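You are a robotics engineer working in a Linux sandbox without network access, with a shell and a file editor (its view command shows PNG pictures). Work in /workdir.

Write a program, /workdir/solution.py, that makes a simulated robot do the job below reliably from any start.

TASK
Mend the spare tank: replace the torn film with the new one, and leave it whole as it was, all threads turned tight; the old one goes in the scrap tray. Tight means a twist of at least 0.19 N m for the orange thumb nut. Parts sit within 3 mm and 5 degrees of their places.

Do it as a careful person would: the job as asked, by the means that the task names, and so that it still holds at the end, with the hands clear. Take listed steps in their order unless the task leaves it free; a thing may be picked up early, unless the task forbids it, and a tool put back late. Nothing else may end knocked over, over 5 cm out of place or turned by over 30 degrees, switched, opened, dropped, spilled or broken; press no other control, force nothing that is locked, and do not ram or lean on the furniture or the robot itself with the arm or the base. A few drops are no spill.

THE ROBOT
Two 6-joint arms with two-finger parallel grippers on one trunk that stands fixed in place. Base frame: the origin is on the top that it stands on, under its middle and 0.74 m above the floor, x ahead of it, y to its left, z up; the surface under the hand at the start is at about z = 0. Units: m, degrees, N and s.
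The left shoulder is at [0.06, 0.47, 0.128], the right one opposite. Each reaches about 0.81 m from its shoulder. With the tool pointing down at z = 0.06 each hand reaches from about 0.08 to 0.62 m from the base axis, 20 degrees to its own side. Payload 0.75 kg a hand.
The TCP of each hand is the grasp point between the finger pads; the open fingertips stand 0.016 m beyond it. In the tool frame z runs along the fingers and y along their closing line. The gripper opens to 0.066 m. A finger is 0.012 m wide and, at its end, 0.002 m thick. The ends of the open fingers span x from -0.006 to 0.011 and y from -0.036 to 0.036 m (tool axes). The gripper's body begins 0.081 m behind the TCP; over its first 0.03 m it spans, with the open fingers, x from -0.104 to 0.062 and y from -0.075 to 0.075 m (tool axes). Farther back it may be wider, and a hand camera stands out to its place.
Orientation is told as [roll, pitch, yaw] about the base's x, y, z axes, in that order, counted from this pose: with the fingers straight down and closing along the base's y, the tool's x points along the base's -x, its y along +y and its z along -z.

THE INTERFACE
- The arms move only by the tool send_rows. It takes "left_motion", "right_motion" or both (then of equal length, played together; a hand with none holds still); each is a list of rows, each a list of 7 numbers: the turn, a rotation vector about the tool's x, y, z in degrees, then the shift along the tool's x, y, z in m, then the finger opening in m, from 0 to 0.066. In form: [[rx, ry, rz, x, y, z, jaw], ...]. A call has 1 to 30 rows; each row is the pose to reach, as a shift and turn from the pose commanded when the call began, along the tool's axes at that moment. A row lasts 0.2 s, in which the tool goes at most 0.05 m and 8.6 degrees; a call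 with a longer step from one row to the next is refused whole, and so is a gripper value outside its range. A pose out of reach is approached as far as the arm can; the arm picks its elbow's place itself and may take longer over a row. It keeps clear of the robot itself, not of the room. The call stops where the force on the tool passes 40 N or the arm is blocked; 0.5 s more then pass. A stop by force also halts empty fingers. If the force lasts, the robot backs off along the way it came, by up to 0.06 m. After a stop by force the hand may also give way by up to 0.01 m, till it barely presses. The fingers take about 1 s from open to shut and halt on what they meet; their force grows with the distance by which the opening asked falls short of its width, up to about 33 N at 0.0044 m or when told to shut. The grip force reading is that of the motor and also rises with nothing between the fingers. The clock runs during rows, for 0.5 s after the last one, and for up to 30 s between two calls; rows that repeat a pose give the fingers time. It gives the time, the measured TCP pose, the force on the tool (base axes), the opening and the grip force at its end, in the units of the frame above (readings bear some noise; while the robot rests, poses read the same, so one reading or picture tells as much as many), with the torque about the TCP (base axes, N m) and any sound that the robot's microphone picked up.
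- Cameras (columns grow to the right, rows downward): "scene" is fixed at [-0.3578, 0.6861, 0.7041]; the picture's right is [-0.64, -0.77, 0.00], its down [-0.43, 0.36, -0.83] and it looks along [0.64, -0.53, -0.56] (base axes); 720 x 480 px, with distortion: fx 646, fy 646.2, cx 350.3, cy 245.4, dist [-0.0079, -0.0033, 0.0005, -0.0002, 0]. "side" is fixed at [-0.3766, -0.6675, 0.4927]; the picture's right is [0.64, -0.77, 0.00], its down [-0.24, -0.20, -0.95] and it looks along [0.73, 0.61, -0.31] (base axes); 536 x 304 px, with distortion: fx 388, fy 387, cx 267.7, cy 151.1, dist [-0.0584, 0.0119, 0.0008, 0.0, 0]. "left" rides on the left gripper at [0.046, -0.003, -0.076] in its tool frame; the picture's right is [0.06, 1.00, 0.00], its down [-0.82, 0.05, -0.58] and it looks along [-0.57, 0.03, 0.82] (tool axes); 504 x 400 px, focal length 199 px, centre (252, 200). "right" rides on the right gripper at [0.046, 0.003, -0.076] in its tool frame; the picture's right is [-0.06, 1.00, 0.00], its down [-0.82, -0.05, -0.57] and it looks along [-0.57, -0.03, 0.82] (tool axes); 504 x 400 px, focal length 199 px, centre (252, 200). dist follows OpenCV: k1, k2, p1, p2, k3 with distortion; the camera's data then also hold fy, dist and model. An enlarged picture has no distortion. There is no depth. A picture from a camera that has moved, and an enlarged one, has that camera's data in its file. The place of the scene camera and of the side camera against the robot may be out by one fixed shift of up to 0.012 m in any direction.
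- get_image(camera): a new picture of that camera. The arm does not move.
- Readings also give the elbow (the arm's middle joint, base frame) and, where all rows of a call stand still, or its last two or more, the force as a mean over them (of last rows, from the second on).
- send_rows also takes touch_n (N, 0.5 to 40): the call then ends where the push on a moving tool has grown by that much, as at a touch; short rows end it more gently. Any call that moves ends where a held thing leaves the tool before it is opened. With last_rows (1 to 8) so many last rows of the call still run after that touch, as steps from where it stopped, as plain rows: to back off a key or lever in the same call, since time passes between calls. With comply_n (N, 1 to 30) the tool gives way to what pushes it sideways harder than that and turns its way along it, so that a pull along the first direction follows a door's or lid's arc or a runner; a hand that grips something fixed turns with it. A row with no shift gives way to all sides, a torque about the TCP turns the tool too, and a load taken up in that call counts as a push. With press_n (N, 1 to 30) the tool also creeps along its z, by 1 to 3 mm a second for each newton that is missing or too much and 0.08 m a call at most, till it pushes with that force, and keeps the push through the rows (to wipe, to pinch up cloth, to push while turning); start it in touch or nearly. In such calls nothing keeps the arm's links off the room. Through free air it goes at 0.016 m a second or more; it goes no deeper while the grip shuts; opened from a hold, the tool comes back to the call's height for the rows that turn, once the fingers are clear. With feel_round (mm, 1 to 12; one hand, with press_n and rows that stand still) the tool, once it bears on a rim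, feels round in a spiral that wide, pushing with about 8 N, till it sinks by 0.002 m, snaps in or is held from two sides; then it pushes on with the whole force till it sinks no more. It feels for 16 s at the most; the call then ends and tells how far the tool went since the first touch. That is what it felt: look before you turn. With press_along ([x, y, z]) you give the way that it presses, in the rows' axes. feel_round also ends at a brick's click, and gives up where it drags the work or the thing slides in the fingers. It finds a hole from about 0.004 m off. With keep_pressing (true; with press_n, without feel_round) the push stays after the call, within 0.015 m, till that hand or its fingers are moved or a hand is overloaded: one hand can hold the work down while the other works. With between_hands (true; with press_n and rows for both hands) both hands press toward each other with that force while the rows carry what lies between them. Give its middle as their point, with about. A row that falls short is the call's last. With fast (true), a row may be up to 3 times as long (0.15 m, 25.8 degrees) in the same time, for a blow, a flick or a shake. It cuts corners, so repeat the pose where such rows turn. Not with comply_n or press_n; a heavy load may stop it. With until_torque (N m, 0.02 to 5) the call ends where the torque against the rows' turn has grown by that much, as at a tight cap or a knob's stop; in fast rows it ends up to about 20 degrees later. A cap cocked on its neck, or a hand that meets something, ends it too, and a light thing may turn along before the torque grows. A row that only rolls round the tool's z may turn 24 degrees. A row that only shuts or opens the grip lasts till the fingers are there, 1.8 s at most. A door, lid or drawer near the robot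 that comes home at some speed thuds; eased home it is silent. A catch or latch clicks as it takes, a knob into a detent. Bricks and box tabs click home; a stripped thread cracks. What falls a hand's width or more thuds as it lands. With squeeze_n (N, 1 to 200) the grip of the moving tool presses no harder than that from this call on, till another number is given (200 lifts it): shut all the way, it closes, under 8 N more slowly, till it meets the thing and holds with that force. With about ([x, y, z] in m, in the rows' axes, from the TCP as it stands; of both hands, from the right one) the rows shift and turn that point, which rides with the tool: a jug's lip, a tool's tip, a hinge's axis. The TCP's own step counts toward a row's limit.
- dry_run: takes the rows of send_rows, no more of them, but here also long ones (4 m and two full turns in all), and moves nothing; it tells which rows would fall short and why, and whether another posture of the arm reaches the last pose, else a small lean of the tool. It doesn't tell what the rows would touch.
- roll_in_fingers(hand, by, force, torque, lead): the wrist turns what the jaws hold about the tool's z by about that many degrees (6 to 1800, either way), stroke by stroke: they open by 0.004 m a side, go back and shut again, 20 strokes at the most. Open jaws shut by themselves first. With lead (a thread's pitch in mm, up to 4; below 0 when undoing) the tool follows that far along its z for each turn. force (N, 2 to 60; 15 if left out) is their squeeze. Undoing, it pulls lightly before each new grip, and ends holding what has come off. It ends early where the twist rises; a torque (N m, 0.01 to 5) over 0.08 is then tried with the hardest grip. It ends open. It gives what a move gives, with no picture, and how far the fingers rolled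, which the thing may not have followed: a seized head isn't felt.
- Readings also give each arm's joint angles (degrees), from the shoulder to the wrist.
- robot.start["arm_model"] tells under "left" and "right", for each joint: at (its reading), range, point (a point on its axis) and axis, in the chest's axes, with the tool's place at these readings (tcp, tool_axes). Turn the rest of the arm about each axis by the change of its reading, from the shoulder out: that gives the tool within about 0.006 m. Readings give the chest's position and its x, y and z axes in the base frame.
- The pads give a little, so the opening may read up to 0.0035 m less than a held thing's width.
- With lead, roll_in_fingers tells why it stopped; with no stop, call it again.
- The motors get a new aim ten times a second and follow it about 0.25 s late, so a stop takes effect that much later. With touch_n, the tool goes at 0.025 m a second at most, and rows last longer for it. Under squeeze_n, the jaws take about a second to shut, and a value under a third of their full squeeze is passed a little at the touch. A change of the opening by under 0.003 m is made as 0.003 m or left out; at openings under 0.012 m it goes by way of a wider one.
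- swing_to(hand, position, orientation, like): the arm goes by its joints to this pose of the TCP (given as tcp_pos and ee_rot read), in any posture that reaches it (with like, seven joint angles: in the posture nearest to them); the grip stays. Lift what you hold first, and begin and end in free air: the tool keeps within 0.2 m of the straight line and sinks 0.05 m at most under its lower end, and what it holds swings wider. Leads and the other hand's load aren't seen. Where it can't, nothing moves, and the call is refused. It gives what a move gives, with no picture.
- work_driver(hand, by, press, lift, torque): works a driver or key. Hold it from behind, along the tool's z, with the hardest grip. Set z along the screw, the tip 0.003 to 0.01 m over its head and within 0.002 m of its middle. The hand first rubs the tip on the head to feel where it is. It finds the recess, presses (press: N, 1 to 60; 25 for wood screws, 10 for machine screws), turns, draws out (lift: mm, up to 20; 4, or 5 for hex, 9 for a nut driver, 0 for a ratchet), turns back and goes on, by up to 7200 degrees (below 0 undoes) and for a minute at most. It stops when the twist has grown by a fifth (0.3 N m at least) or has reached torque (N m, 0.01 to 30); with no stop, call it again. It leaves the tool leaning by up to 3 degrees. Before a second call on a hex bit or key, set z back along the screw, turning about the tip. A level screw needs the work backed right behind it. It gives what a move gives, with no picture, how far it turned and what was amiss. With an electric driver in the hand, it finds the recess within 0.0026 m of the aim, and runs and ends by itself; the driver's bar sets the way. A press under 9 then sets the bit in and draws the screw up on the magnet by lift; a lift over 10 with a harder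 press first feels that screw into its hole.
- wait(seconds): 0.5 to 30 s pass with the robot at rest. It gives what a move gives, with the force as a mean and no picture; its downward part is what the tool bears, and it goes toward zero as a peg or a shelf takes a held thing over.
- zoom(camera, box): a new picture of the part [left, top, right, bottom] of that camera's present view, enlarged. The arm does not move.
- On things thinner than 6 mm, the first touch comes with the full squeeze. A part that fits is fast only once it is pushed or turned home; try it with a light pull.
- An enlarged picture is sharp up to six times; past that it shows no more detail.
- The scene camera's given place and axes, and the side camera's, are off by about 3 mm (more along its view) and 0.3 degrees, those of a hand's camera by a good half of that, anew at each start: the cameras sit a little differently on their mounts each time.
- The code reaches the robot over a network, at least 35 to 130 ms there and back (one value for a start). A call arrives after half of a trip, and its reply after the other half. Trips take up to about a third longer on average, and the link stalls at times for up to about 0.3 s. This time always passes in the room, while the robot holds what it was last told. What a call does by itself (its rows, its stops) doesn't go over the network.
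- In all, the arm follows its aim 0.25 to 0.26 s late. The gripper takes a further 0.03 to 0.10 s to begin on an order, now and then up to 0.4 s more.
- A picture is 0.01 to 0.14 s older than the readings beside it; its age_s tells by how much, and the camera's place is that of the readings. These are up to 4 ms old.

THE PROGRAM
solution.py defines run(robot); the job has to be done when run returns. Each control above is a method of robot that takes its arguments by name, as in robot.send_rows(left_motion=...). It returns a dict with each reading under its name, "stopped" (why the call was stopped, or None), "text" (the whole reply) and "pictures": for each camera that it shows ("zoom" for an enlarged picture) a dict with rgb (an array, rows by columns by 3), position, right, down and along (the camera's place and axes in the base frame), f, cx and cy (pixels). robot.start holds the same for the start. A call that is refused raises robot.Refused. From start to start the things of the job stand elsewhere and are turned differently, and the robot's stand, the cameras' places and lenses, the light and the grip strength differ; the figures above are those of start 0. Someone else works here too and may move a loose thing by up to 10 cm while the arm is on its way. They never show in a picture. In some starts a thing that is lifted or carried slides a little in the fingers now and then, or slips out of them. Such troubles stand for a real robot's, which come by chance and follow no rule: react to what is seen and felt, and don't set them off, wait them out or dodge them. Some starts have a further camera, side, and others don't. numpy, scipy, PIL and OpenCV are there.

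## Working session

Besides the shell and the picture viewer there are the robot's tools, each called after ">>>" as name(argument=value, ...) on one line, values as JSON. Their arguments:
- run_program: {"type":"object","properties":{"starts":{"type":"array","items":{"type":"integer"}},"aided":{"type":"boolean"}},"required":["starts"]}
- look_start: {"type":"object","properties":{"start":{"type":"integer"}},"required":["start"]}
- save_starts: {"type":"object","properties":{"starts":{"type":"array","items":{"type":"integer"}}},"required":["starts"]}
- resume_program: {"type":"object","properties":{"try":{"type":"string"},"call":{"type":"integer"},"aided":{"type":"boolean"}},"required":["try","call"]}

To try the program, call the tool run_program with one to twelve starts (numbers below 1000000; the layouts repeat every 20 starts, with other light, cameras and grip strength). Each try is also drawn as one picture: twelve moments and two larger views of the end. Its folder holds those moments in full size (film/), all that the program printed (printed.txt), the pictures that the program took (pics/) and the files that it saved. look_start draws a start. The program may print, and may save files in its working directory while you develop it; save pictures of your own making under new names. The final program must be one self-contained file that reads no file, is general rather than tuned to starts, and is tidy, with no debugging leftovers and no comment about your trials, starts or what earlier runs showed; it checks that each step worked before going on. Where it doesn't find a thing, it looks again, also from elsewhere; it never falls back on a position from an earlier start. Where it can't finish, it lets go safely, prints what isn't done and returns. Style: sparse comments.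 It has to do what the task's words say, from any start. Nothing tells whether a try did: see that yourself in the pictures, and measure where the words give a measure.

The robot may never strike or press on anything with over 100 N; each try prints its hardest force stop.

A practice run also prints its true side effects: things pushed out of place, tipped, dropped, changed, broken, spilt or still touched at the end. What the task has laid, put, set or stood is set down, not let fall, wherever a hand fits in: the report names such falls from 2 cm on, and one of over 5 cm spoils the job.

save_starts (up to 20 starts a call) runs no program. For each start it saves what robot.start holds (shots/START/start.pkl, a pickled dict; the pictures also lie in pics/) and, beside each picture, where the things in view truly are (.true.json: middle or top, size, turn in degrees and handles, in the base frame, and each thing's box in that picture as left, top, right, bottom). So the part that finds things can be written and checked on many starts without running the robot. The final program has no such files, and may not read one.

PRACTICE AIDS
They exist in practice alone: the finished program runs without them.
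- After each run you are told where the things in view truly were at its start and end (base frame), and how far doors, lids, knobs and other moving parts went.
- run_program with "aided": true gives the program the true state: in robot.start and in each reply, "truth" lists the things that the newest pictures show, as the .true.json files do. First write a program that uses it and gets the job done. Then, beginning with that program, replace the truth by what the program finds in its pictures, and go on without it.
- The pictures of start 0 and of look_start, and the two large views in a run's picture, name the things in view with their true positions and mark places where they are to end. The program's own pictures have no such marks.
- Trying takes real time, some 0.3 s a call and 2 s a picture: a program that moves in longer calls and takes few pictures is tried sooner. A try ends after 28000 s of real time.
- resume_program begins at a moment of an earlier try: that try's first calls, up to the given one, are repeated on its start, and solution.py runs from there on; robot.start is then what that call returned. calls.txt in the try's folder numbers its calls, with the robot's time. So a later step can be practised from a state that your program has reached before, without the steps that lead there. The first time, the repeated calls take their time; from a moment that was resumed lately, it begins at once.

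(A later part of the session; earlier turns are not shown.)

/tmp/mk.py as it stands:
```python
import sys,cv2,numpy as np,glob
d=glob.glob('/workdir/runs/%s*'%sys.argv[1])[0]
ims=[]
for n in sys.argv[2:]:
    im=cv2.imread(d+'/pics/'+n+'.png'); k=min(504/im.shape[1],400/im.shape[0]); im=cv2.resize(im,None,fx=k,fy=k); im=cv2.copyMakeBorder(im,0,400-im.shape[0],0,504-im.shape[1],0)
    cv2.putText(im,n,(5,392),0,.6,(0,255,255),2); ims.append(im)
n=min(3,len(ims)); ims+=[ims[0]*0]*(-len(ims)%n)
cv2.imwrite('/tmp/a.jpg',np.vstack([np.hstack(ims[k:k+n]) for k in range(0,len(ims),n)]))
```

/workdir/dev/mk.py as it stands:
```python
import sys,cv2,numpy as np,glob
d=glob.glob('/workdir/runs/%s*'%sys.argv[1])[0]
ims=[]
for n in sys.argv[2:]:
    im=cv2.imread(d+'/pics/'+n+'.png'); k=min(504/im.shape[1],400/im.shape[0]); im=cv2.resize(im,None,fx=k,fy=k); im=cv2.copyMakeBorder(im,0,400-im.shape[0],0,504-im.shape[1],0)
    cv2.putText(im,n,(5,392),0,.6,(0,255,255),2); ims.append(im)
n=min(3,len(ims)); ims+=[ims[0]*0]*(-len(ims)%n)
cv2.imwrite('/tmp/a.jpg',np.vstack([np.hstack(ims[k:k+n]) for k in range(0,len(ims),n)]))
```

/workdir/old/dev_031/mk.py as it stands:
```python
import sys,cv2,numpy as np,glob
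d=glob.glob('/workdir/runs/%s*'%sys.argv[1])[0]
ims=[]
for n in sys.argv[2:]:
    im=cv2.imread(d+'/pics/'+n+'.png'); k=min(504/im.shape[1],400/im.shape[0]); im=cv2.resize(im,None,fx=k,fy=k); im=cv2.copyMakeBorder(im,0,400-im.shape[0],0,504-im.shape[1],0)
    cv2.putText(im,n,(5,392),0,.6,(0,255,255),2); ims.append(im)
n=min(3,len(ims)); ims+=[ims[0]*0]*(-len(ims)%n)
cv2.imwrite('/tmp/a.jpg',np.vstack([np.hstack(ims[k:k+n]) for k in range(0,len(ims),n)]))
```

View /tmp/a.jpg

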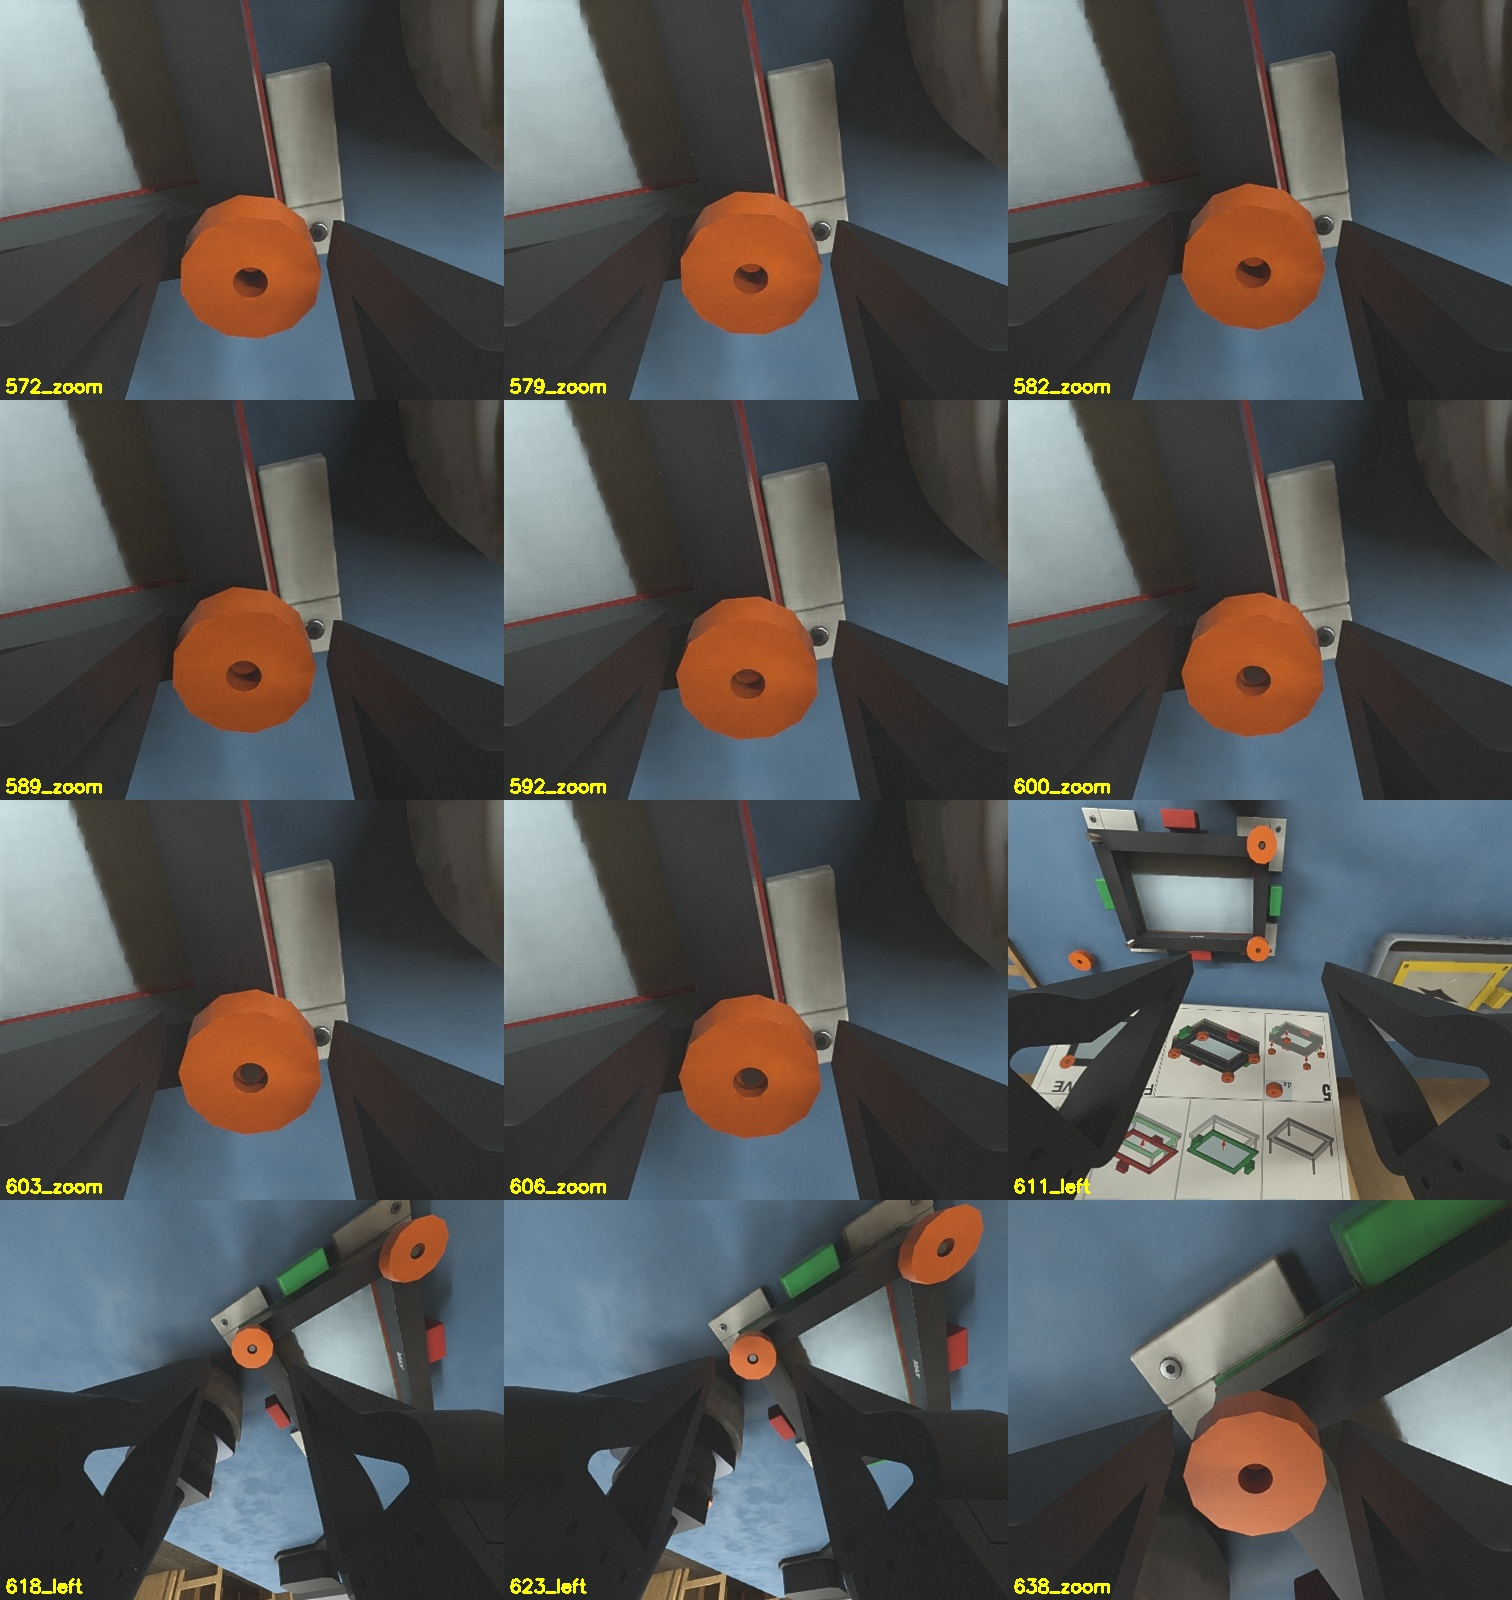

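```bash
cd /workdir; cat > solution.py <<'EOF'
import cv2
def run(robot):
    s = robot.start
    print(s['stopped']); print(s['text'][:1500])
    for c in ('scene', 'left'):
        r = robot.get_image(camera=c)
    print([(t.get('name'), t.get('middle') or t.get('top')) for t in r.get('truth', [])])
EOF
cat dev/room.py
```

```text
# ---------------------------------------------------------------- room to move


def ring(low, high, z):
    """Points round a level rectangle."""
    xs, ys = (np.linspace(a, b, 2 + int((b - a) / 0.025)) for a, b in zip(low[:2], high[:2]))
    return np.array([(x, y, z) for x in xs for y in ys if x in xs[[0, -1]] or y in ys[[0, -1]]])


BODY = np.vstack([ring((-x0, -y), (x1, y), z) for x0, x1, y, z in (
    (0.03, 0.03, 0.056, -0.05), (0.025, 0.025, 0.075, -0.07), (0, 0.062, 0.013, -0.065), (0, 0.062, 0.013, -0.1),
    (0.104, 0, 0.032, -0.09), (0.104, 0, 0.032, -0.13), (0.035, 0.035, 0.035, -0.2))])
GRIPPER = np.vstack([BODY, ring((-0.007, -0.022), (0.011, 0.022), 0.016)])


def blades(opening):
    """Points on the ends of both fingers."""
    return np.array([(x, side * (opening / 2 + y), 0.016 - h) for h in (0, 0.008, 0.016, 0.028) for side in (-1, 1)
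                     for x in np.linspace(-0.003 - 0.37 * h, 0.009 + 0.21 * h, 4) for y in (0, 0.002 + 0.42 * h)])


# The robot's own camera pole and arm bases, as capsules: two ends and a radius.
CAPSULES = [((0.004, 0, 0.09), (-0.18, 0, 0.6), 0.019),
            ((0, 0, 0), (0, 0, 0.075), 0.036), ((0, 0, 0), (0, 0, 0.025), 0.055),
            *(((0.06, y, 0), (0.06, y, 0.15), 0.07) for y in (-0.47, 0.47)),
            *(((0.06, y, 0), (-0.09, y, 0), 0.085) for y in (-0.47, 0.47))]
PLAN = level_grid((0.3, 0.0), (0.55, 0.75))


class Room:
    """What stands higher than the hands travel, and where the table is bare."""

    def __init__(self):
        self.leaflet, self.wall = None, np.inf
        self.bare = np.zeros(PLAN.shape[:2], np.uint8)

    def add_table(self, view):
        bare = np.uint8(cv2.blur(view.colour_at(PLAN, TABLE), (3, 3)) > 0.5)
        self.bare |= cv2.erode(bare, np.ones((3, 3), np.uint8))

    def on_table(self, shape, T):
        """Whether bare table has been seen round a thing."""
        around = np.linalg.norm(PLAN[..., :2] - T[:2, 3], axis=2) < norm(shape.bounds()[1][:2]) + 0.1
        return self.bare[around].sum() > 100

    def clearance(self, poses, load=None):
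        """For each pose, how near (m) the gripper and its load (a shape and its pose in the tool) come to anything."""
        points = GRIPPER
        if load:
            low, high = load[0].bounds()
            points = np.vstack([points, apply(load[1], ring(low, high, 0)), apply(load[1], ring(low, high, high[2]))])
        poses = np.asarray(poses)
        P = np.einsum('mij,nj->mni', poses[:, :3, :3], points) + poses[:, None, :3, 3]
        gaps = [self.wall - P[..., 0]]
        for a, b, radius in CAPSULES:
            along, Q = np.subtract(b, a), P - a
            share = np.clip(Q @ along / (along @ along), 0, 1)
            gaps.append(np.linalg.norm(Q - share[..., None] * along, axis=-1) - radius)
        if self.leaflet:
            Q, (low, high) = apply(inv(self.leaflet.T), P), LEAFLET.bounds()
            top = apply(self.leaflet.T, high)[2]
            gaps.append(np.max([Q[..., 2], np.abs(Q[..., 1]) - high[1], P[..., 2] - top], axis=0))
        return np.min(gaps, axis=(0, 2))

    def ease(self, arm, poses, load=None):
        """The least margin (m) that these poses leave, in room and in reach."""
        return min(self.clearance(poses, load).min(), *(arm.spare(T) for T in poses))

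    def route(self, arm, goal):
        """The poses to pass on a short, clear way to the goal; None if there is none."""
        way = self.leg(arm, arm.T, goal)
        for (x, y), T in product(((0.18, 0.22), (-0.1, 0.2)), (arm.T, goal)):
            stop = pose((x, arm.sign * y, max(arm.T[2, 3], goal[2, 3])), T[:3, :3])
            there = not way and self.ease(arm, [stop], arm.load) > 0.01 and self.leg(arm, arm.T, stop)
            onward = there and self.leg(arm, stop, goal)
            if onward:
                return there + onward
        return way

    def leg(self, arm, start, goal):
        """The shortest clear way with one bend, or over the top."""
        wanted = min(0.03, self.clearance([start, goal], arm.load).min() - 0.002)
        reach = min(0.01, arm.spare(start), arm.spare(goal)) - 0.005
        ways = [[goal]]
        for share in (0.5, 0.0, 1.0):
            half = arm.blend(start, goal, share)
            for dx, dy in np.mgrid[-0.24:0.25:0.04, -0.24:0.25:0.04].reshape(2, -1).T:
                via = pose((start[:3, 3] + goal[:3, 3]) / 2 + (dx, dy, 0), half[:3, :3])
                ways.append([via, goal])
        ways += [[raised(start, h - start[2, 3]), raised(goal, h - goal[2, 3]), goal] for h in (0.2, 0.3)]
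        ways.sort(key=lambda way: np.linalg.norm(np.diff([T[:3, 3] for T in [start] + way], axis=0), axis=1).sum()
                  + 0.01 * len(way))
        best, margin = None, min(0.005, wanted)
        for way in ways:
            poses = [T for A, B in zip([start] + way, way) for T in arm.between(A, B, 0.02, 10)]
            if all(arm.spare(T) > reach for T in poses):
                gap = self.clearance(poses, arm.load).min()
                if gap >= wanted:
                    return way
                if gap > margin:
                    best, margin = way, gap
        return best

    def places(self, shape, taken, margin):
        """Points on the bare table with room for the shape, beside the (shape, pose) bodies that have theirs."""
        bare = self.bare.copy()
        for other, T in taken:
            corners = (apply(T, ring(*other.bounds(), 0))[:, :2] - PLAN[0, 0, :2]) / CELL
            cv2.fillConvexPoly(bare, cv2.convexHull(np.int32(np.round(corners))), 0)
        size = 2 * np.int32((shape.bounds()[1][1::-1] + margin) / CELL) + 1
        return PLAN[::2, ::2][cv2.erode(bare, np.ones(size, np.uint8), borderValue=0)[::2, ::2] > 0]
```

>>> resume_program(try="039_start445", call=555, aided=true)

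```text
start 445: the program ran to its end; ended at 1089 s after 2 calls; force stops 0; side effects: vr nut0 is still touched; picture: runs/040_start445/film.png
truly, at the start (base frame, m): new film middle [0.051, -0.244, 0.01], turned 167.0 degrees; red gasket middle [0.14, -0.04, 0.021], turned -90.0 degrees; black tank rim middle [0.14, -0.04, 0.025], turned -90.0 degrees; orange thumb nut middle [0.091, 0.036, 0.042], turned -90.0 degrees; orange thumb nut middle [0.091, -0.115, 0.042], turned -90.0 degrees; orange thumb nut middle [0.188, 0.036, 0.042], turned -90.0 degrees; orange thumb nut middle [0.188, -0.115, 0.042], turned -90.0 degrees; torn film middle [0.14, -0.04, 0.018], turned -90.0 degrees; scrap top [0.265, 0.33, 0.004], turned -90.0 degrees; leaflet middle [0.401, -0.053, 0.133], turned -93.0 degrees; steel bottom plate middle [0.14, -0.04, 0.024], turned -90.0 degrees; wooden rest middle [0.25, -0.38, 0.004], turned -90.0 degrees; scrap tray middle [0.265, 0.33, 0.015], turned -90.0 degrees
truly, at the end (base frame, m): new film middle [0.14, -0.04, 0.018], turned 90.0 degrees; red gasket middle [0.14, -0.04, 0.021], turned -89.0 degrees; black tank rim middle [0.141, -0.04, 0.025], turned -90.0 degrees; orange thumb nut middle [0.091, 0.035, 0.042], turned 163.0 degrees; orange thumb nut middle [0.226, -0.209, 0.008], turned -39.0 degrees; orange thumb nut middle [0.188, 0.035, 0.042], turned -123.0 degrees; orange thumb nut middle [-0.09, -0.122, 0.008], turned -89.0 degrees; torn film middle [0.269, 0.33, 0.014], turned -89.0 degrees; scrap top [0.265, 0.33, 0.004], turned -90.0 degrees; steel bottom plate middle [0.14, -0.041, 0.024], turned -90.0 degrees; wooden rest middle [0.25, -0.38, 0.004], turned -90.0 degrees; leaflet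 middle [0.401, -0.053, 0.133], turned -93.0 degrees; scrap tray middle [0.265, 0.33, 0.015], turned -90.0 degrees
stopped in row 10 (left hand): the held thing left the tool; the commanded pose is now the measured one
time_s: 1088.9
left_tcp_pos: [0.1025, 0.0557, 0.0503]
left_ee_rot: [-1.5, 5.2, -120.3]
left_ft_force: [-1.1, 0.0, 1.8]
left_wrist_torque: [-0.01, 0.0, -0.02]
left_opening: 0.0
left_grip_force: 25.2
left_joint angles: [85.0, 21.8, 0.0, 95.1, -1.9, 68.3, -34.5]
left_elbow: [0.0749, 0.304, 0.3851]
right_tcp_pos: [0.2001, -0.3502, 0.2369]
right_ee_rot: [-1.3, -2.9, -1.2]
right_ft_force: [0.1, 0.1, -0.1]
right_wrist_torque: [0.02, -0.01, 0.04]
right_opening: 0.0279
right_grip_force: 0.0
right_joint angles: [43.8, -34.0, 0.0, 119.0, -3.0, 94.0, 44.7]
right_elbow: [-0.0261, -0.552, 0.41]
left joints allow a turn about the tool's z of: [20.0, -210.0]
chest position: [0.0, -0.0001, 0.128]
chest axes: [[1.0, 0.0, 0.0], [0.0, 1.0, 0.0], [0.0, 0.0, 1.0]]
stopped in row 10 (left hand): the held thing left the tool; the commanded pose is now the measured one
[('new film', None), ('red gasket', None), ('black tank rim', None), ('orange thumb nut', None), ('orange thumb nut', None), ('orange thumb nut', None), ('orange thumb nut', None), ('torn film', None), ('scrap', [0.265, 0.33, 0.004]), ('steel bottom plate', None), ('wooden rest', None), ('leaflet', None), ('scrap tray', None)]
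```

```bash
cd /workdir; ls runs/040_start445/pics; python3 dev/mk.py 040_start445 $(ls runs/040_start445/pics | grep png | sed 's/.png//' | tail -3)
```

```text
612_scene.json
612_scene.png
613_left.json
613_left.png
```

```bash
cd /workdir; python3 - <<'EOF'
import cv2,numpy as np
a=cv2.imread('runs/040_start445/pics/613_left.png'); b=cv2.imread('runs/040_start445/pics/612_scene.png')
a=cv2.resize(a,None,fx=1.8,fy=1.8,interpolation=cv2.INTER_CUBIC); b=cv2.resize(b[120:360,260:560],None,fx=3,fy=3,interpolation=cv2.INTER_CUBIC)
cv2.imwrite('/tmp/a.jpg',np.hstack([a,b]))
EOF
```

```text
(no output)
```

View /tmp/a.jpg

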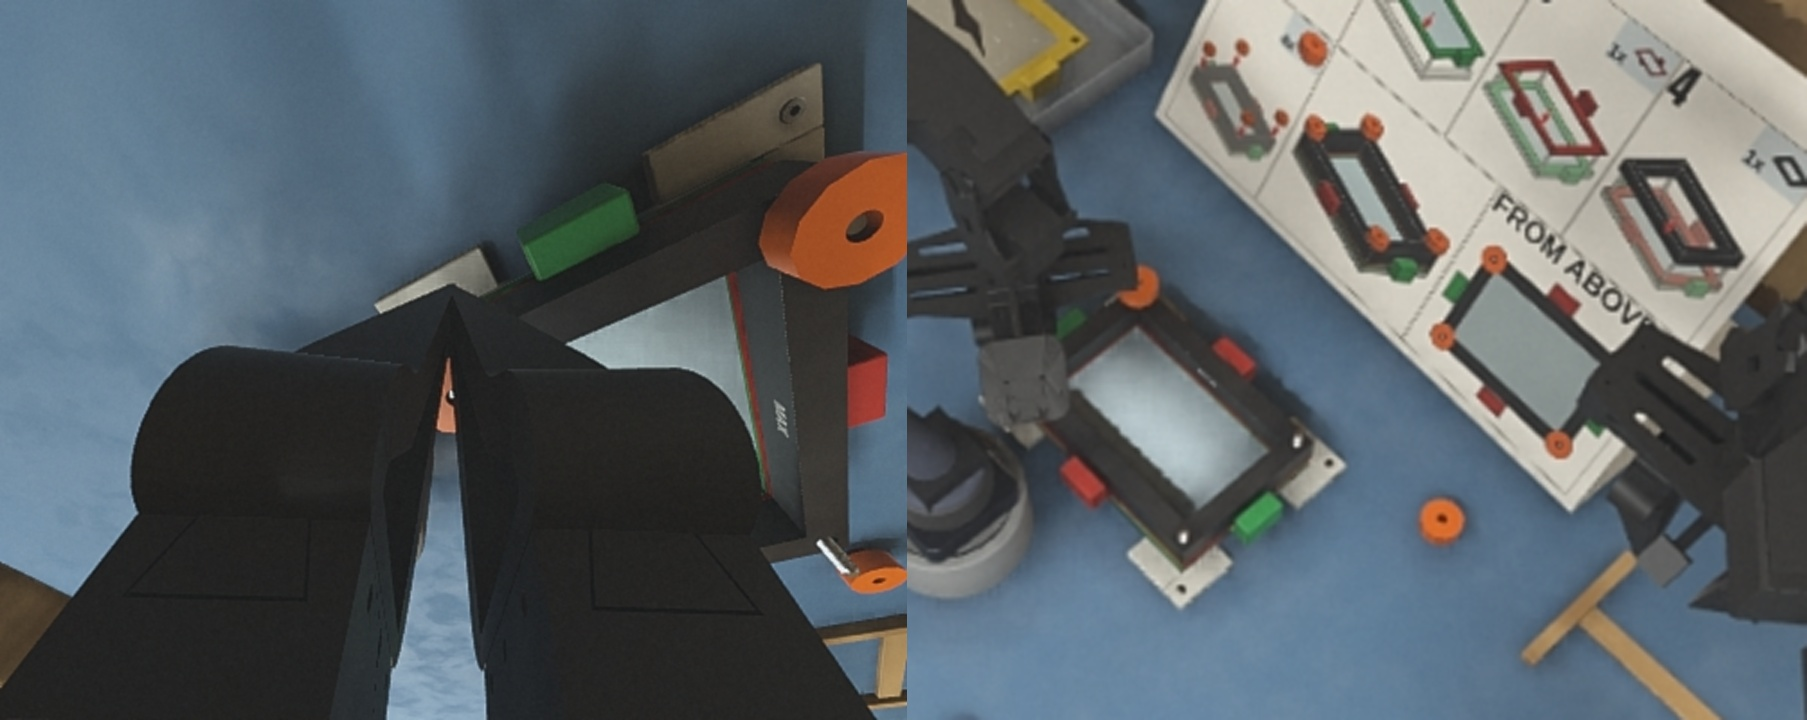

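```bash
cd /workdir; cp old/final_d.py solution.py; cat dev/bench.py; cat dev/replay.py; cat dev/build.sh; cat dev/lg.sh
```

```text
# ---------------------------------------------------------------- seeing and getting about

HOVER, EMPTY = 0.092, 0.007
SEATED = (0.7, 0.7, 0.1, 0.05, 0.05, 0.4)
LYING = (4, 4, 0.5, 0.3, 0.3, 3)
STUDS = np.array([(sx * 0.0485, sy * 0.0755, 0.0) for sx, sy in CORNERS])


def hover(T):
    return T @ pose((0, 0, max(0.04, HOVER - T[2, 3]) / T[2, 2]))


def best_fits(view, part, guesses, doubt, reaches, around=()):
    """How well the part's edges fit the picture from each first guess, with its pose there; the best first."""
    found = []
    for T in guesses:
        trial = Part(part.name, part.shape, T, doubt)
        fit = Fit([view], [trial, *around], reaches)
        found.append((fit.count(trial) / max(FEWEST_EDGES[part.shape], fit.expected[0] + 8), fit.motion(0) @ T))
    return sorted(found, key=SCORE, reverse=True)


def frame_pose(view, part, guesses):
    """The likeness and the pose of a film, the gasket or the rim, which may lie aslant."""
    doubt, reaches = (10, 10, 10, 6, 6, 4), (20, 12, 8, 4, 2, 1)
    best = best_fits(view, part, guesses, doubt, reaches)[0]
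    if best[0] < 0.85:
        leans = [pose(rotation=turn(x=x, y=y)) for x, y in ((-14, 0), (14, 0), (0, -18), (0, 18))]
        leaned = [T @ lean for T in guesses for lean in leans]
        best = max(best, *best_fits(view, part, leaned, doubt, reaches), key=SCORE)
        nudged = [best[1] @ flat(x, y) for x, y in product((0, -0.012, 0.012), repeat=2)]
        best = max(best, *best_fits(view, part, nudged, doubt, reaches[2:]), key=SCORE)
    return best


def register(view, arm, parts, standing, fixed):
    """Fit the parts to a hand's picture, after a search for the standing ones; if these are fixed, the hand is off."""
    firsts = [{}]
    if standing:
        distance, doubt = norm(view.eye - standing[0].T[:3, 3]), np.sqrt(np.diag(arm.cov + standing[0].cov))
        span = min(0.045, 2.5 * np.hypot(doubt[:2].max() / 1000, np.radians(doubt[3:5].max()) * distance))
        if span > 0.004:
            motion = search(view, parts, standing, span, max(0.002, span / 12), np.arange(-3, 4) * min(3.0, doubt[5]))
            firsts.append({arm if fixed else standing[0]: motion})
    reaches = (6, 4, 2, 1, 1) if firsts[1:] or arm.held else (3, 2, 1, 1)
    fit = max((Fit([view], parts, reaches, arm, first) for first in firsts), key=Fit.count)
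    if arm.held and fit.share(arm.held) < 0.55:
        fit = max(fit, Fit([view], parts, (20, 12) + reaches, arm), key=Fit.count)
    if standing and not fixed and fit.share(*standing) < 0.7:
        found = fit.motion(parts.index(standing[0]))
        nudged = [{standing[0]: pose(turn(z=angle) @ (0.004, 0, 0)) @ found} for angle in range(0, 360, 60)]
        fit = max(fit, *(Fit([view], parts, (3, 2, 1, 1), arm, first) for first in nudged), key=Fit.count)
    return fit


class Failure(Exception):
    """A step could not be done."""


class Bench:
    """The things and where they are; the stops that hold the tank are the landmark for all cameras."""

    def __init__(self, robot):
        self.arms = [Arm(robot, 'left'), Arm(robot, 'right')]
        self.cameras = [Camera(robot, name) for name in ('scene', 'side') if name in robot.start['pictures']]
        self.room, self.ready = Room(), []
        self.stops = Part('stops', STOPS, np.eye(4))
        self.plate = Part('plate', PLATE, np.eye(4), (0.5, 0.5, 0.02, 0.02, 0.02, 0.3))
        self.old = Part('torn film', OLD_FILM, flat(0, 0, 0.008), SEATED)
        self.gasket = Part('gasket', GASKET, flat(0, 0, 0.012), SEATED)
        self.rim = Part('rim', RIM, flat(0, 0, 0.015), SEATED)
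        self.nuts = [Part('nut', NUT, flat(x, y, 0.035), (0.5, 0.5, 0.2, 0.1, 0.1, 0.1)) for x, y, _ in STUDS]
        self.new, self.tray = Part('new film', NEW_FILM, np.eye(4)), Part('tray', TRAY, np.eye(4))
        self.tank = [self.stops, self.plate, self.old, self.gasket, self.rim, *self.nuts]
        self.table, self.loose = Part('table', GROUND, np.eye(4)), []

    def nearest(self, T):
        return min(self.arms, key=lambda arm: norm(T[:2, 3] - arm.chain.points[0, :2]))

    def check(self, arm, stopped):
        if arm.held and arm.opening < EMPTY:
            raise Failure(f'the {arm.held.name} slipped out of the fingers')
        if stopped:
            raise Failure(f'the {arm.side} arm was stopped: {stopped}')

    def rise(self, arm):
        by = HOVER - arm.T[2, 3]
        if arm.held:
            by = max(by, HOVER - 0.022 - arm.held.lowest())
        if by > 0.01:
            self.check(arm, arm.move(raised(arm.T, by), step=0.015))

    def travel(self, arm, goal, jaw=None):
        self.rise(arm)
        way = self.room.route(arm, goal)
        if not way:
            raise Failure(f'the {arm.side} arm has no clear way')
        for T in way:
            self.check(arm, arm.move(T, jaw))

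    def park(self, arm):
        """Put an arm out of the way; tells whether it had to move."""
        goal = down(0.2, arm.sign * 0.35, 0.23)
        away = arm.miss(goal) > 0.03
        if away:
            self.travel(arm, goal)
        return away

    def use(self, arm):
        """Clear the other arm away; a hand's first look is at the tank, which shows how far its readings are off."""
        self.park(self.arms[arm is self.arms[0]])
        if arm not in self.ready:
            self.ready.append(arm)
            for height in (0.2, 0.13):
                self.travel(arm, self.stops.T @ down(0.01, arm.sign * 0.07, height), WIDE)
                if not self.sight(arm, *self.tank):
                    raise Failure(f'the {arm.side} hand does not see the tank')
                self.room.add_table(arm.look())
            if not arm.calibrated:
                arm.calibrate()

    def sight(self, arm, *sought, box=None, least=0.33):
        """Look with the hand's camera and fit all that it should see; tells whether the sought things show there."""
        view, standing = arm.look(box), [p for p in sought if p is not arm.held]
        loose = [p for p in self.loose if p in sought or p is arm.held or norm((p.T - sought[0].T)[:3, 3]) < 0.08]
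        if arm.held:
            axes = block_diag(arm.T[:3, :3], arm.T[:3, :3])
            arm.held.cov = axes @ np.diag(np.square(GRIPS[arm.held.shape].play)) @ axes.T
        at_tank = bool(standing) and standing[0] in self.tank
        fit = register(view, arm, self.tank + loose, standing, at_tank)
        # The glossy rim shows some edges wherever it is laid, so alone it counts only if it fits closely.
        marks = [p for p in self.tank if p is not self.rim]
        if fit.share(*marks) < 0.15 and at_tank:
            arm.cov = arm.cov + np.diag([200, 200, 16, 1, 1, 4])
            fit = max(fit, register(view, arm, self.tank + loose, self.tank, True), key=Fit.count)
            by_rim = self.rim in self.tank and fit.count(self.rim) > 100 and fit.share(self.rim) > 0.65
            if fit.share(*marks) < 0.25 and not by_rim:
                return False
        elif fit.share(*marks) < 0.15 and fit.count(*self.tank):
            fit = register(view, arm, loose, standing, False)
        seen = fit.count(*sought) >= 20 and fit.share(*sought) > (0.42 if fit.count(*sought) < 100 else least)
        if seen:
            fit.accept()
        return seen

    def lookouts(self, near):
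        """Pictures from above the table, the nearest to the given pose first."""
        poses = [down(x, y, 0.29) for x in (0.36, 0.2) for y in (-0.45, -0.2, 0.2, 0.45)]
        poses += [down(0.06, s * 0.24, 0.29, -s * 90) for s in (-1, 1)] + [down(0.44, s * 0.35, 0.27) for s in (-1, 1)]
        for T in sorted(poses, key=lambda T: norm((T - near)[:2, 3])):
            arm = self.nearest(T)
            if not any(a.held for a in self.arms) and self.room.ease(arm, [T]) > 0.01 and self.room.route(arm, T):
                with suppress(Failure):
                    self.park(self.arms[arm is self.arms[0]])
                    self.travel(arm, T, WIDE)
                    view = arm.look()
                    self.room.add_table(view)
                    yield view

    def survey(self):
        """Find the tank, the leaflet and the bare table."""
        for arm in self.arms:
            x, y, z = arm.T[:3, 3]
            self.check(arm, arm.move(down(min(x, 0.2), y, max(z, 0.25))))
            self.park(arm)
            arm.calibrate()
        views = {camera: [camera.first, camera.look()] for camera in self.cameras}
        fixed = [view for pair in views.values() for view in pair]
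        bodies = [(p.shape, p.T) for p in self.tank]
        for view in chain(fixed, self.lookouts(flat(0.25, 0))):
            score, T = spot([view], bodies, [ORANGE, RED, YELLOW], (0.25, 0), (0.3, 0.35), range(-30, 31, 6), 1)[0]
            if score > 0.42:
                break
        else:
            raise Failure('the tank was not found')
        arm = self.nearest(T)
        self.shift(T)
        arm.cov[:2, :2], arm.cov[5, 5] = np.eye(2) * 300, 16
        self.use(arm)
        back = flat(*(arm.raw - arm.T)[:2, 3])
        self.shift(back)
        arm.correct(back)
        for camera, pair in views.items():
            first = {camera: search(pair[0], self.tank, self.tank, 0.04, 0.003)}
            fit = Fit(pair[:1], self.tank, (8, 4, 3), camera, first)
            if fit.share(*self.tank) > 0.4:
                camera.correct(inv(fit.motion(-1)))
                for view in pair:
                    view.move(camera.motion)
        for view in fixed:
            self.room.add_table(view)
        self.find_leaflet(fixed)

    def shift(self, motion):
        for part in self.tank:
            part.T = motion @ part.T

    def disturb(self):
        """Allow for the play of the tank in its stops and of its layers on the studs."""
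        for part in self.tank[1:]:
            part.loosen((0.6, 0.6, 0, 0, 0, 0.4))

    def find_leaflet(self, views):
        foot, more = [(LEAFLET_FOOT, np.eye(4))], self.lookouts(self.stops.T @ flat(0.2, 0))
        for _ in range(4):
            score, T = spot(views, foot, [WHITE], (0.4, 0), (0.25, 0.3), range(-20, 21, 2), 1, True)[0]
            trials = [Part('leaflet', LEAFLET, T @ flat(0, dy) @ LEAFLET_SLOPE, (15, 25, 0.1, 0.1, 0.1, 3))
                      for dy in (0, -0.04, 0.04, -0.08, 0.08)]
            fit = max((Fit(views, [trial], (25, 12, 6, 3)) for trial in trials), key=lambda fit: fit.matched[0])
            if score > 0.15 and fit.share(*fit.parts) > 0.35:
                leaflet = fit.parts[0]
                leaflet.T = fit.motion(0) @ leaflet.T
                self.room.leaflet = leaflet
                table_end = PLAN[0, :, 0][self.room.bare.sum(0) > 25].max(initial=0)
                self.room.wall = max(leaflet.T[0, 3] + 0.2, table_end + 0.01)
                return
            views = views + list(islice(more, 2))

    def others(self, part):
        return [p for p in self.tank + self.loose if p is not part]

    def candidates(self, view, part, near, within, floors=(0.0,)):
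        """Places in the picture that may be the part, the likeliest first: [(likeness, pose), ...]."""
        for thing in (self.room.leaflet, *(arm.held for arm in self.arms)):
            if thing:
                view.hide(thing.shape, thing.T)
        body, colour = [(part.shape, np.eye(4))], COLOURS[part.shape]
        if part.shape is NUT:
            for twin in self.others(part):
                if twin.shape is NUT:
                    view.hide(NUT, twin.T)
            return [(score, T) for score, T in spot([view], body, [colour], near, within, [0]) if score > 0.25]
        spots, found = [], []
        if part is self.tray:
            view.hide(KEEP_CLEAR, self.stops.T)
            spots += [(score - 0.35, T) for score, T in spot_lip(view, TRAY, near, within)]
        for floor in floors:
            spots += spot([view], body, [colour], near, within, range(-90, 90, 6), 2, colour >= BLACK, floor)
        for score, T in spots:
            if score > 0.17:
                likeness, T = best_fits(view, part, [T], (10, 10, 5, 2, 2, 4), (25, 15, 8, 4, 2))[0]
                found.append((likeness * min(1, 2 * score), T))
        return sorted(found, key=SCORE, reverse=True)

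    def find(self, part):
        """Look for a loose thing, in the fixed cameras and then from above, and make sure of it from close by."""
        known = part in self.loose
        if known and self.confirm(part, part.T):
            return
        at_hand, tried = [source.look() for source in self.cameras + self.arms], []
        if not any(arm.held for arm in self.arms) and any([self.park(arm) for arm in self.arms]):
            at_hand += [camera.look() for camera in self.cameras]
        for views in chain([at_hand], ([view] for view in self.lookouts(part.T))):
            found = [c for view in views for c in self.candidates(view, part, (0.2, 0), (0.45, 0.68))
                     if self.room.on_table(part.shape, c[1])]
            found.sort(key=lambda c: known * norm((c[1] - part.T)[:2, 3]) - c[0])
            for likeness, T in found[:3]:
                if likeness > 0.2 and sum(norm((T - other)[:2, 3]) < 0.04 for other in tried) < 1 + (likeness > 0.5):
                    tried.append(T)
                    if self.confirm(part, T):
                        self.loose += [part] * (not known)
                        return
        raise Failure(f'the {part.name} was not found')

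    def go_over(self, T, height, about_face):
        """Bring a hand's camera over a place, with the least turn or facing the other way; gives that arm, or None."""
        arm = next((arm for arm in self.arms if arm.held), self.nearest(T))
        least = tool_yaw(arm.T) + wrap(yaw_of(T) - tool_yaw(arm.T), 180)
        yaws = least + np.array((180, 90, 270, 0) if about_face else (0, 180, 90, 270))
        # A frame in the hand hides one half of the picture.
        shifts = [(0.04, by * np.sign(arm.hold[1, 3])) for by in (0.14, 0.07, 0)] if arm.held else [(0.012, 0)]
        for shift, yaw, z in product(shifts + [(0.08, 0), (0.14, 0)], yaws, (height, 0.29)):
            goal = down(*T[:2, 3], z, yaw) @ flat(*shift)
            if self.room.ease(arm, [goal], arm.load) > 0.015:
                self.use(arm)
                if self.room.route(arm, goal):
                    with suppress(Failure):
                        self.travel(arm, goal, None if arm.held else WIDE)
                        return arm
                    break
        return None

    def confirm(self, part, T):
        """Look from above for the part near a pose, and take its pose in all six ways from there."""
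        nut = part.shape is NUT
        height, sure = (0.27, 0.59) if part is self.tray else (0.22, 0.46)
        floors = (0.0,) if part is self.tray or part not in self.loose else (0.0, 0.022, 0.045)
        likeness, about_face = 0.0, False
        for _ in range(4):
            arm = self.go_over(T, height, about_face)
            if not arm:
                break
            if norm((T - self.stops.T)[:2, 3]) < 0.22:
                self.sight(arm, *self.tank)
            view, before = arm.look(), T
            if not arm.held:
                self.room.add_table(view)
            found = self.candidates(view, part, T[:2, 3], (0.14, 0.14), floors)
            if not found and about_face:
                return False
            # Glare can wash a thing out, but not from both sides.
            about_face = not found
            if about_face:
                continue
            T = found[0][1]
            if nut and height > 0.2:
                T, height = flat(*self.nut_guesses(view, part, T)[0][:2, 3]), 0.115
                continue
            if nut:
                middle = np.clip(view.project(apply(T, KNOB)), 42, view.size - 43)
                likeness, T = self.nut_pose(arm.look(np.r_[middle - 42, middle + 42]), part, T)
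            elif part is self.tray:
                guesses = [T @ flat(x, y) for _, T in found[:2] for x, y in product((0, -0.02, 0.02), repeat=2)]
                likeness, T = best_fits(view, part, guesses, (10, 10, 3, 1, 1, 4), (15, 8, 4, 2))[0]
            else:
                likeness, T = frame_pose(view, part, [T for _, T in found[:2]])
            if likeness > 0.7 or norm((T - before)[:2, 3]) < 0.02 and not 0.25 < likeness < sure:
                break
            about_face = likeness < sure
        if likeness > sure:
            part.set(T @ flat(0, 0, 0, 180 * (abs(wrap(yaw_of(T) - yaw_of(part.T))) > 90)), (3, 3, 3, 2, 2, 2))
        return likeness > sure

    def nut_guesses(self, view, nut, T):
        """The ways in which a nut can rest on whatever lies in its line of sight."""
        ray = apply(T, KNOB) - view.eye
        bodies = [(p.shape, p.T) for p in self.others(nut) + [self.table]]
        guesses = []
        for tilt, step in ((0, 360), (180, 360), (34, 45), (90, 20)):
            eye = view.eye - apply(nut_resting(tilt), KNOB)
            foot = eye + cast(eye, ray[None], bodies)[0][0] * ray
            guesses += [flat(*foot, yaw) @ nut_resting(tilt) for yaw in range(0, 360, step)]
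        return guesses

    def nut_pose(self, view, nut, T):
        """The likeness and the pose of a nut in a close-up."""
        orange = colour_scores(view.smooth)[..., ORANGE]
        pixels, knob = np.indices(orange.shape)[::-1].transpose(1, 2, 0), apply(T, KNOB)
        middle, depth = view.project(knob), view.depth(knob)
        for _ in range(4):
            weight = orange * (np.linalg.norm(pixels - middle, axis=2) < 0.018 * view.f / depth) + 1e-9
            middle = (pixels * weight[..., None]).sum((0, 1)) / weight.sum()
        guesses = self.nut_guesses(view, nut, pose(view.eye + depth * view.rays(middle) - KNOB))
        found = best_fits(view, nut, guesses, (5, 5, 4, 6, 6, 15), (5, 3, 2))
        around = [Part(p.name, p.shape, p.T) for p in self.others(nut) if norm((p.T - T)[:2, 3]) < 0.13]
        likeness, T = best_fits(view, nut, [T for _, T in found[:5]], (3, 3, 2, 4, 4, 10), (2, 2, 1, 1), around)[0]
        return likeness * all(norm((p.T - T)[:3, 3]) > 0.018 for p in around if p.shape is NUT), T
import sys, os, pickle
def replay(run, n, source=None):
    """Runs the program on the recorded replies; gives its globals and the frames at call n + 1."""
    os.makedirs('/tmp/replay', exist_ok=True); os.chdir('/tmp/replay')
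    if os.path.exists('log.txt'): os.remove('log.txt')
    g = {'__name__': 'sol'}; exec(compile(open(source or '/workdir/runs/%s/solution.py' % run).read(), 'sol', 'exec'), g); g['RESUME'] = (run, n)
    frames = {}
    class End(BaseException): pass
    class Fake:
        start = {}; Refused = KeyError
        def __getattr__(self, name):
            def call(**kw):
                f = sys._getframe()
                while f: frames.setdefault(f.f_code.co_name, dict(f.f_locals)); f = f.f_back
                raise End()
            return call
    try: g['run'](Fake())
    except End: pass
    return g, frames
#!/bin/bash
# [RESUME="'dir',n"] build.sh main.py : dev build with hooks
cd /workdir/dev; cat vision.py parts.py hand.py arm.py room.py bench.py job.py "$@" debug.py > ../solution.py; echo "RESUME = ($RESUME)" >> ../solution.py; python3 -m py_compile ../solution.py
#!/bin/bash
# lg.sh run from to [width]
awk -F'[][ ]' -v a=$2 -v b=$3 '/^\[/ && $2>=a && $2<=b' /workdir/runs/$1*/log.txt | sed -e "s/{'touch_n': \([0-9]*\)}/t\1/; s/{'until_torque': \([0-9.]*\)}/u\1/; s/orange thumb //; s/fit f[0-9]*_/f/; s/-0\.0\([ |)]\)/0\1/g; s/ 0\.0\([ |)]\)/ 0\1/g" | cut -c1-${4:-230}
```

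```bash
cd /workdir; cat dev/debug.py; ls runs | cut -d_ -f1 | sort | uniq -c | awk '{printf "%s:%s ",$2,$1}'; echo; ls runs/*/log.txt | wc -l; f=$(ls runs/*/log.txt | tail -1); echo $f; grep -n -B6 -A1 "TWISTS" $f | cut -c1-260 | head -40
```

```text
# ======== development hooks ========
import re, pickle, os, time, traceback, inspect
np.set_printoptions(precision=4, suppress=True, linewidth=170)
_LOG = []
_state = dict(n=0, fits=0, t=0, truth={})
def L(*a):
    with open('log.txt', 'a') as f: print(re.sub(r' +', ' ', ' '.join(map(str, ('[%d %.0fs]' % (_state['n'], _state['t']), *a)))).replace('[ ', '[').replace(', ', ' '), file=f)
def P6(T): return '(%.1f %.1f %.1f|%.1f %.1f %.1f)' % (*(T[:3, 3] * 1000), *Rotation.from_matrix(T[:3, :3] if T[2, 2] > 0 else T[:3, :3] @ DOWN).as_euler('xyz', degrees=True))
def draw(view, bodies, s=1.5, edges=None):
    im = cv2.resize(np.clip(view.rgb * 1.2, 0, 255).astype(np.uint8)[..., ::-1], None, fx=s, fy=s, interpolation=cv2.INTER_CUBIC)
    cs, _ = cv2.findContours(cv2.resize(view.hidden, None, fx=s, fy=s, interpolation=cv2.INTER_NEAREST), cv2.RETR_LIST, cv2.CHAIN_APPROX_NONE)
    cv2.drawContours(im, cs, -1, (255, 255, 0), 1)
    if not bodies: return im
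    P, N, a, b, o = (edges or outline)(view, bodies)
    if len(P) == 0: return im
    px = view.project(P); tol = max(1, .4e-3 * view.f / np.median(view.depth(P))); seen, q = find_edges(view, P, N, a, b, round(2 * tol))
    for p, e, qq in zip(px, seen, q):
        cv2.circle(im, tuple(((p + .5) * s * 16 - 8).astype(int)), 16, (0, 255, 0) if qq > .25 and norm(p - e) < tol else (255, 0, 255), -1, cv2.LINE_AA, 4)
    return im
_Fit = Fit
_FITS = []
_view_init = View.__init__
def _vi(self, picture): _view_init(self, picture); self.call = _state['n']
View.__init__ = _vi
class Fit(_Fit):
    def __init__(self, views, parts, *a, **kw):
        _Fit.__init__(self, views, parts, *a, **kw)
        if 'edges' not in kw and getattr(views[0], 'call', None):
            v = views[0]; names = {id(s): n for n, s in globals().items() if isinstance(s, Shape)}
            _FITS.append(dict(call=v.call, eye=v.eye, axes=v.axes, hidden=cv2.imencode('.png', v.hidden)[1], parts=[(p.name, names[id(p.shape)], p.T.copy(), p.cov.copy(), h) for p, h in zip(self.parts, self.held)], arm=self.arm and (self.arm.T, self.arm.cov), reaches=a[0], first={self.movers.index(k): M for k, M in (a[2] if len(a) > 2 else {}).items()}, x=self.x, matched=self.matched, expected=self.expected, who=inspect.stack(0)[1].function))
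        _state['fits'] += 1
        who = '<'.join(f.function for f in inspect.stack(0)[1:3])
        name = 'f%04d_%03d' % (_state['n'], _state['fits'])
        L('fit', name, who, ' '.join('%s %d/%d' % (p.name[:4], m, e) + (' ' + P6(self.motion(i) @ p.T) if e and (np.abs(self.x[i]).max() > .25 or self.held[i]) else '') for i, (p, m, e) in enumerate(zip(self.parts, self.matched, self.expected)) if e), 'arm', self.x[-1].round(2) if self.arm else '')
        if DRAW and not (who.endswith("nut_pose") and len(a[0]) == 3):
            ims = [draw(v, [(p.shape, self.apparent(i) @ p.T) for i, p in enumerate(self.parts)], edges=kw.get('edges')) for v in views]
            h = max(i.shape[0] for i in ims)
            cv2.imwrite(name + '.jpg', np.hstack([cv2.copyMakeBorder(i, 0, h - i.shape[0], 0, 0, cv2.BORDER_CONSTANT) for i in ims]), [cv2.IMWRITE_JPEG_QUALITY, 85])
DRAW = False
def _enc(o):
    out = {k: v for k, v in o.items() if k != 'pictures'}
    out['pictures'] = {c: dict(p, rgb=cv2.imencode('.png', p['rgb'])[1]) for c, p in o.get('pictures', {}).items()}
    return out
def _dec(o):
    return dict(o, pictures={c: dict(p, rgb=cv2.imdecode(p['rgb'], 1)) for c, p in o['pictures'].items()})
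def _truth(o):
    new = {}
    for t in o.get('truth') or []: new.setdefault(t['name'], []).append(t)
    for n, ts in new.items():
        text = ' '.join('(%.0f %.0f %.0f y%.0f t%.0f)' % (*(np.array(t['centre']) * 1000), t['yaw'], t['tilt']) for t in ts if 'centre' in t)
        if text != _state['truth'].get(n, (0, 0))[1]: L('   TRUTH', n, text)
        _state['truth'][n] = ts, text
class _Spy:
    def __init__(self, robot):
        self._r = robot; self.start = robot.start; self.Refused = robot.Refused; self._old = []
        if RESUME:
            old, start = pickle.load(open('/workdir/runs/%s/log.pkl' % RESUME[0], 'rb'))
            self._old = old[:RESUME[1]]; self.start = _dec(start)
            if len(RESUME) > 2:
                _LOG.extend(self._old); _state['n'] = len(self._old)
                self.start = dict(self.start, **{k: v for k, v in robot.start.items() if k.startswith(('left', 'right', 'truth'))})
    def __getattr__(self, name):
        def call(**kw):
            global DRAW
            _state['n'] += 1
            DRAW = _state['n'] >= len(self._old) or DRAW_ALL
            if _state['n'] <= len(self._old):
                oname, okw, o = self._old[_state['n'] - 1]
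                assert oname == name and ('left_motion' in kw) == ('left_motion' in okw), ('replay diverged', _state['n'], name, oname)
                o = _dec(o); kw = okw
            else:
                try: o = getattr(self._r, name)(**kw)
                except self._r.Refused as e:
                    L('REFUSED', name, str(e)[:300], kw); raise
            _state['t'] = o.get('time_s', _state['t'])
            _LOG.append((name, kw, _enc(o)))
            if name not in ('get_image', 'zoom'):
                side = kw.get('hand') or ('left' if 'left_motion' in kw else 'right')
                extra = [l for l in o['text'].split('\n') if not l.startswith(('left', 'right', 'chest', 'time_s'))]
                opts = {k: v for k, v in kw.items() if not k.endswith('_motion') and k != 'hand'}
                if side + '_tcp_pos' in o:
                    L(name[:4], side[0], len(kw.get(side + '_motion', [])), opts or '', (np.array(o[side + '_tcp_pos']) * 1000).round(1), o[side + '_ee_rot'], 'F', o[side + '_ft_force'], 'Tz', o[side + '_wrist_torque'][2], 'op %.1f' % (o[side + '_opening'] * 1000), o[side + '_grip_force'], (o["stopped"] or "")[8:17].replace("in ", "STOP "), " | ".join(e[:200] for e in extra if not e.startswith("stopped")), (o["stopped"] or "").split(": ")[-1][:0 if "as was asked" in (o["stopped"] or "") else 90], '<'.join([f.function for f in inspect.stack(0)[2:7] if f.function not in ('follow', 'move')][:2]))
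                else: L(name, o['text'][:300])
            _truth(o)
            return o
        return call
def truth(name): return _state['truth'][name][0]
_run = run
def run(robot):
    spy = _Spy(robot)
    _truth(spy.start)
    t0 = time.time(); __import__("warnings").simplefilter("ignore")
    try: _run(spy)
    except Exception:
        L(traceback.format_exc()); print(traceback.format_exc().strip().split('\n')[-1][:200])
    finally:
        L('real time %.0f, cpu %.0f' % (time.time() - t0, time.process_time()))
        pickle.dump((_LOG, _enc(spy.start)), open('log.pkl', 'wb')); pickle.dump(_FITS, open('fits.pkl', 'wb'))
DRAW_ALL = False
022:12 023:11 024:12 025:12 026:2 029:12 030:12 031:12 032:8 033:6 034:12 035:1 036:6 037:12 038:1 039:12 040:1 
82
runs/036_start423/log.txt
```

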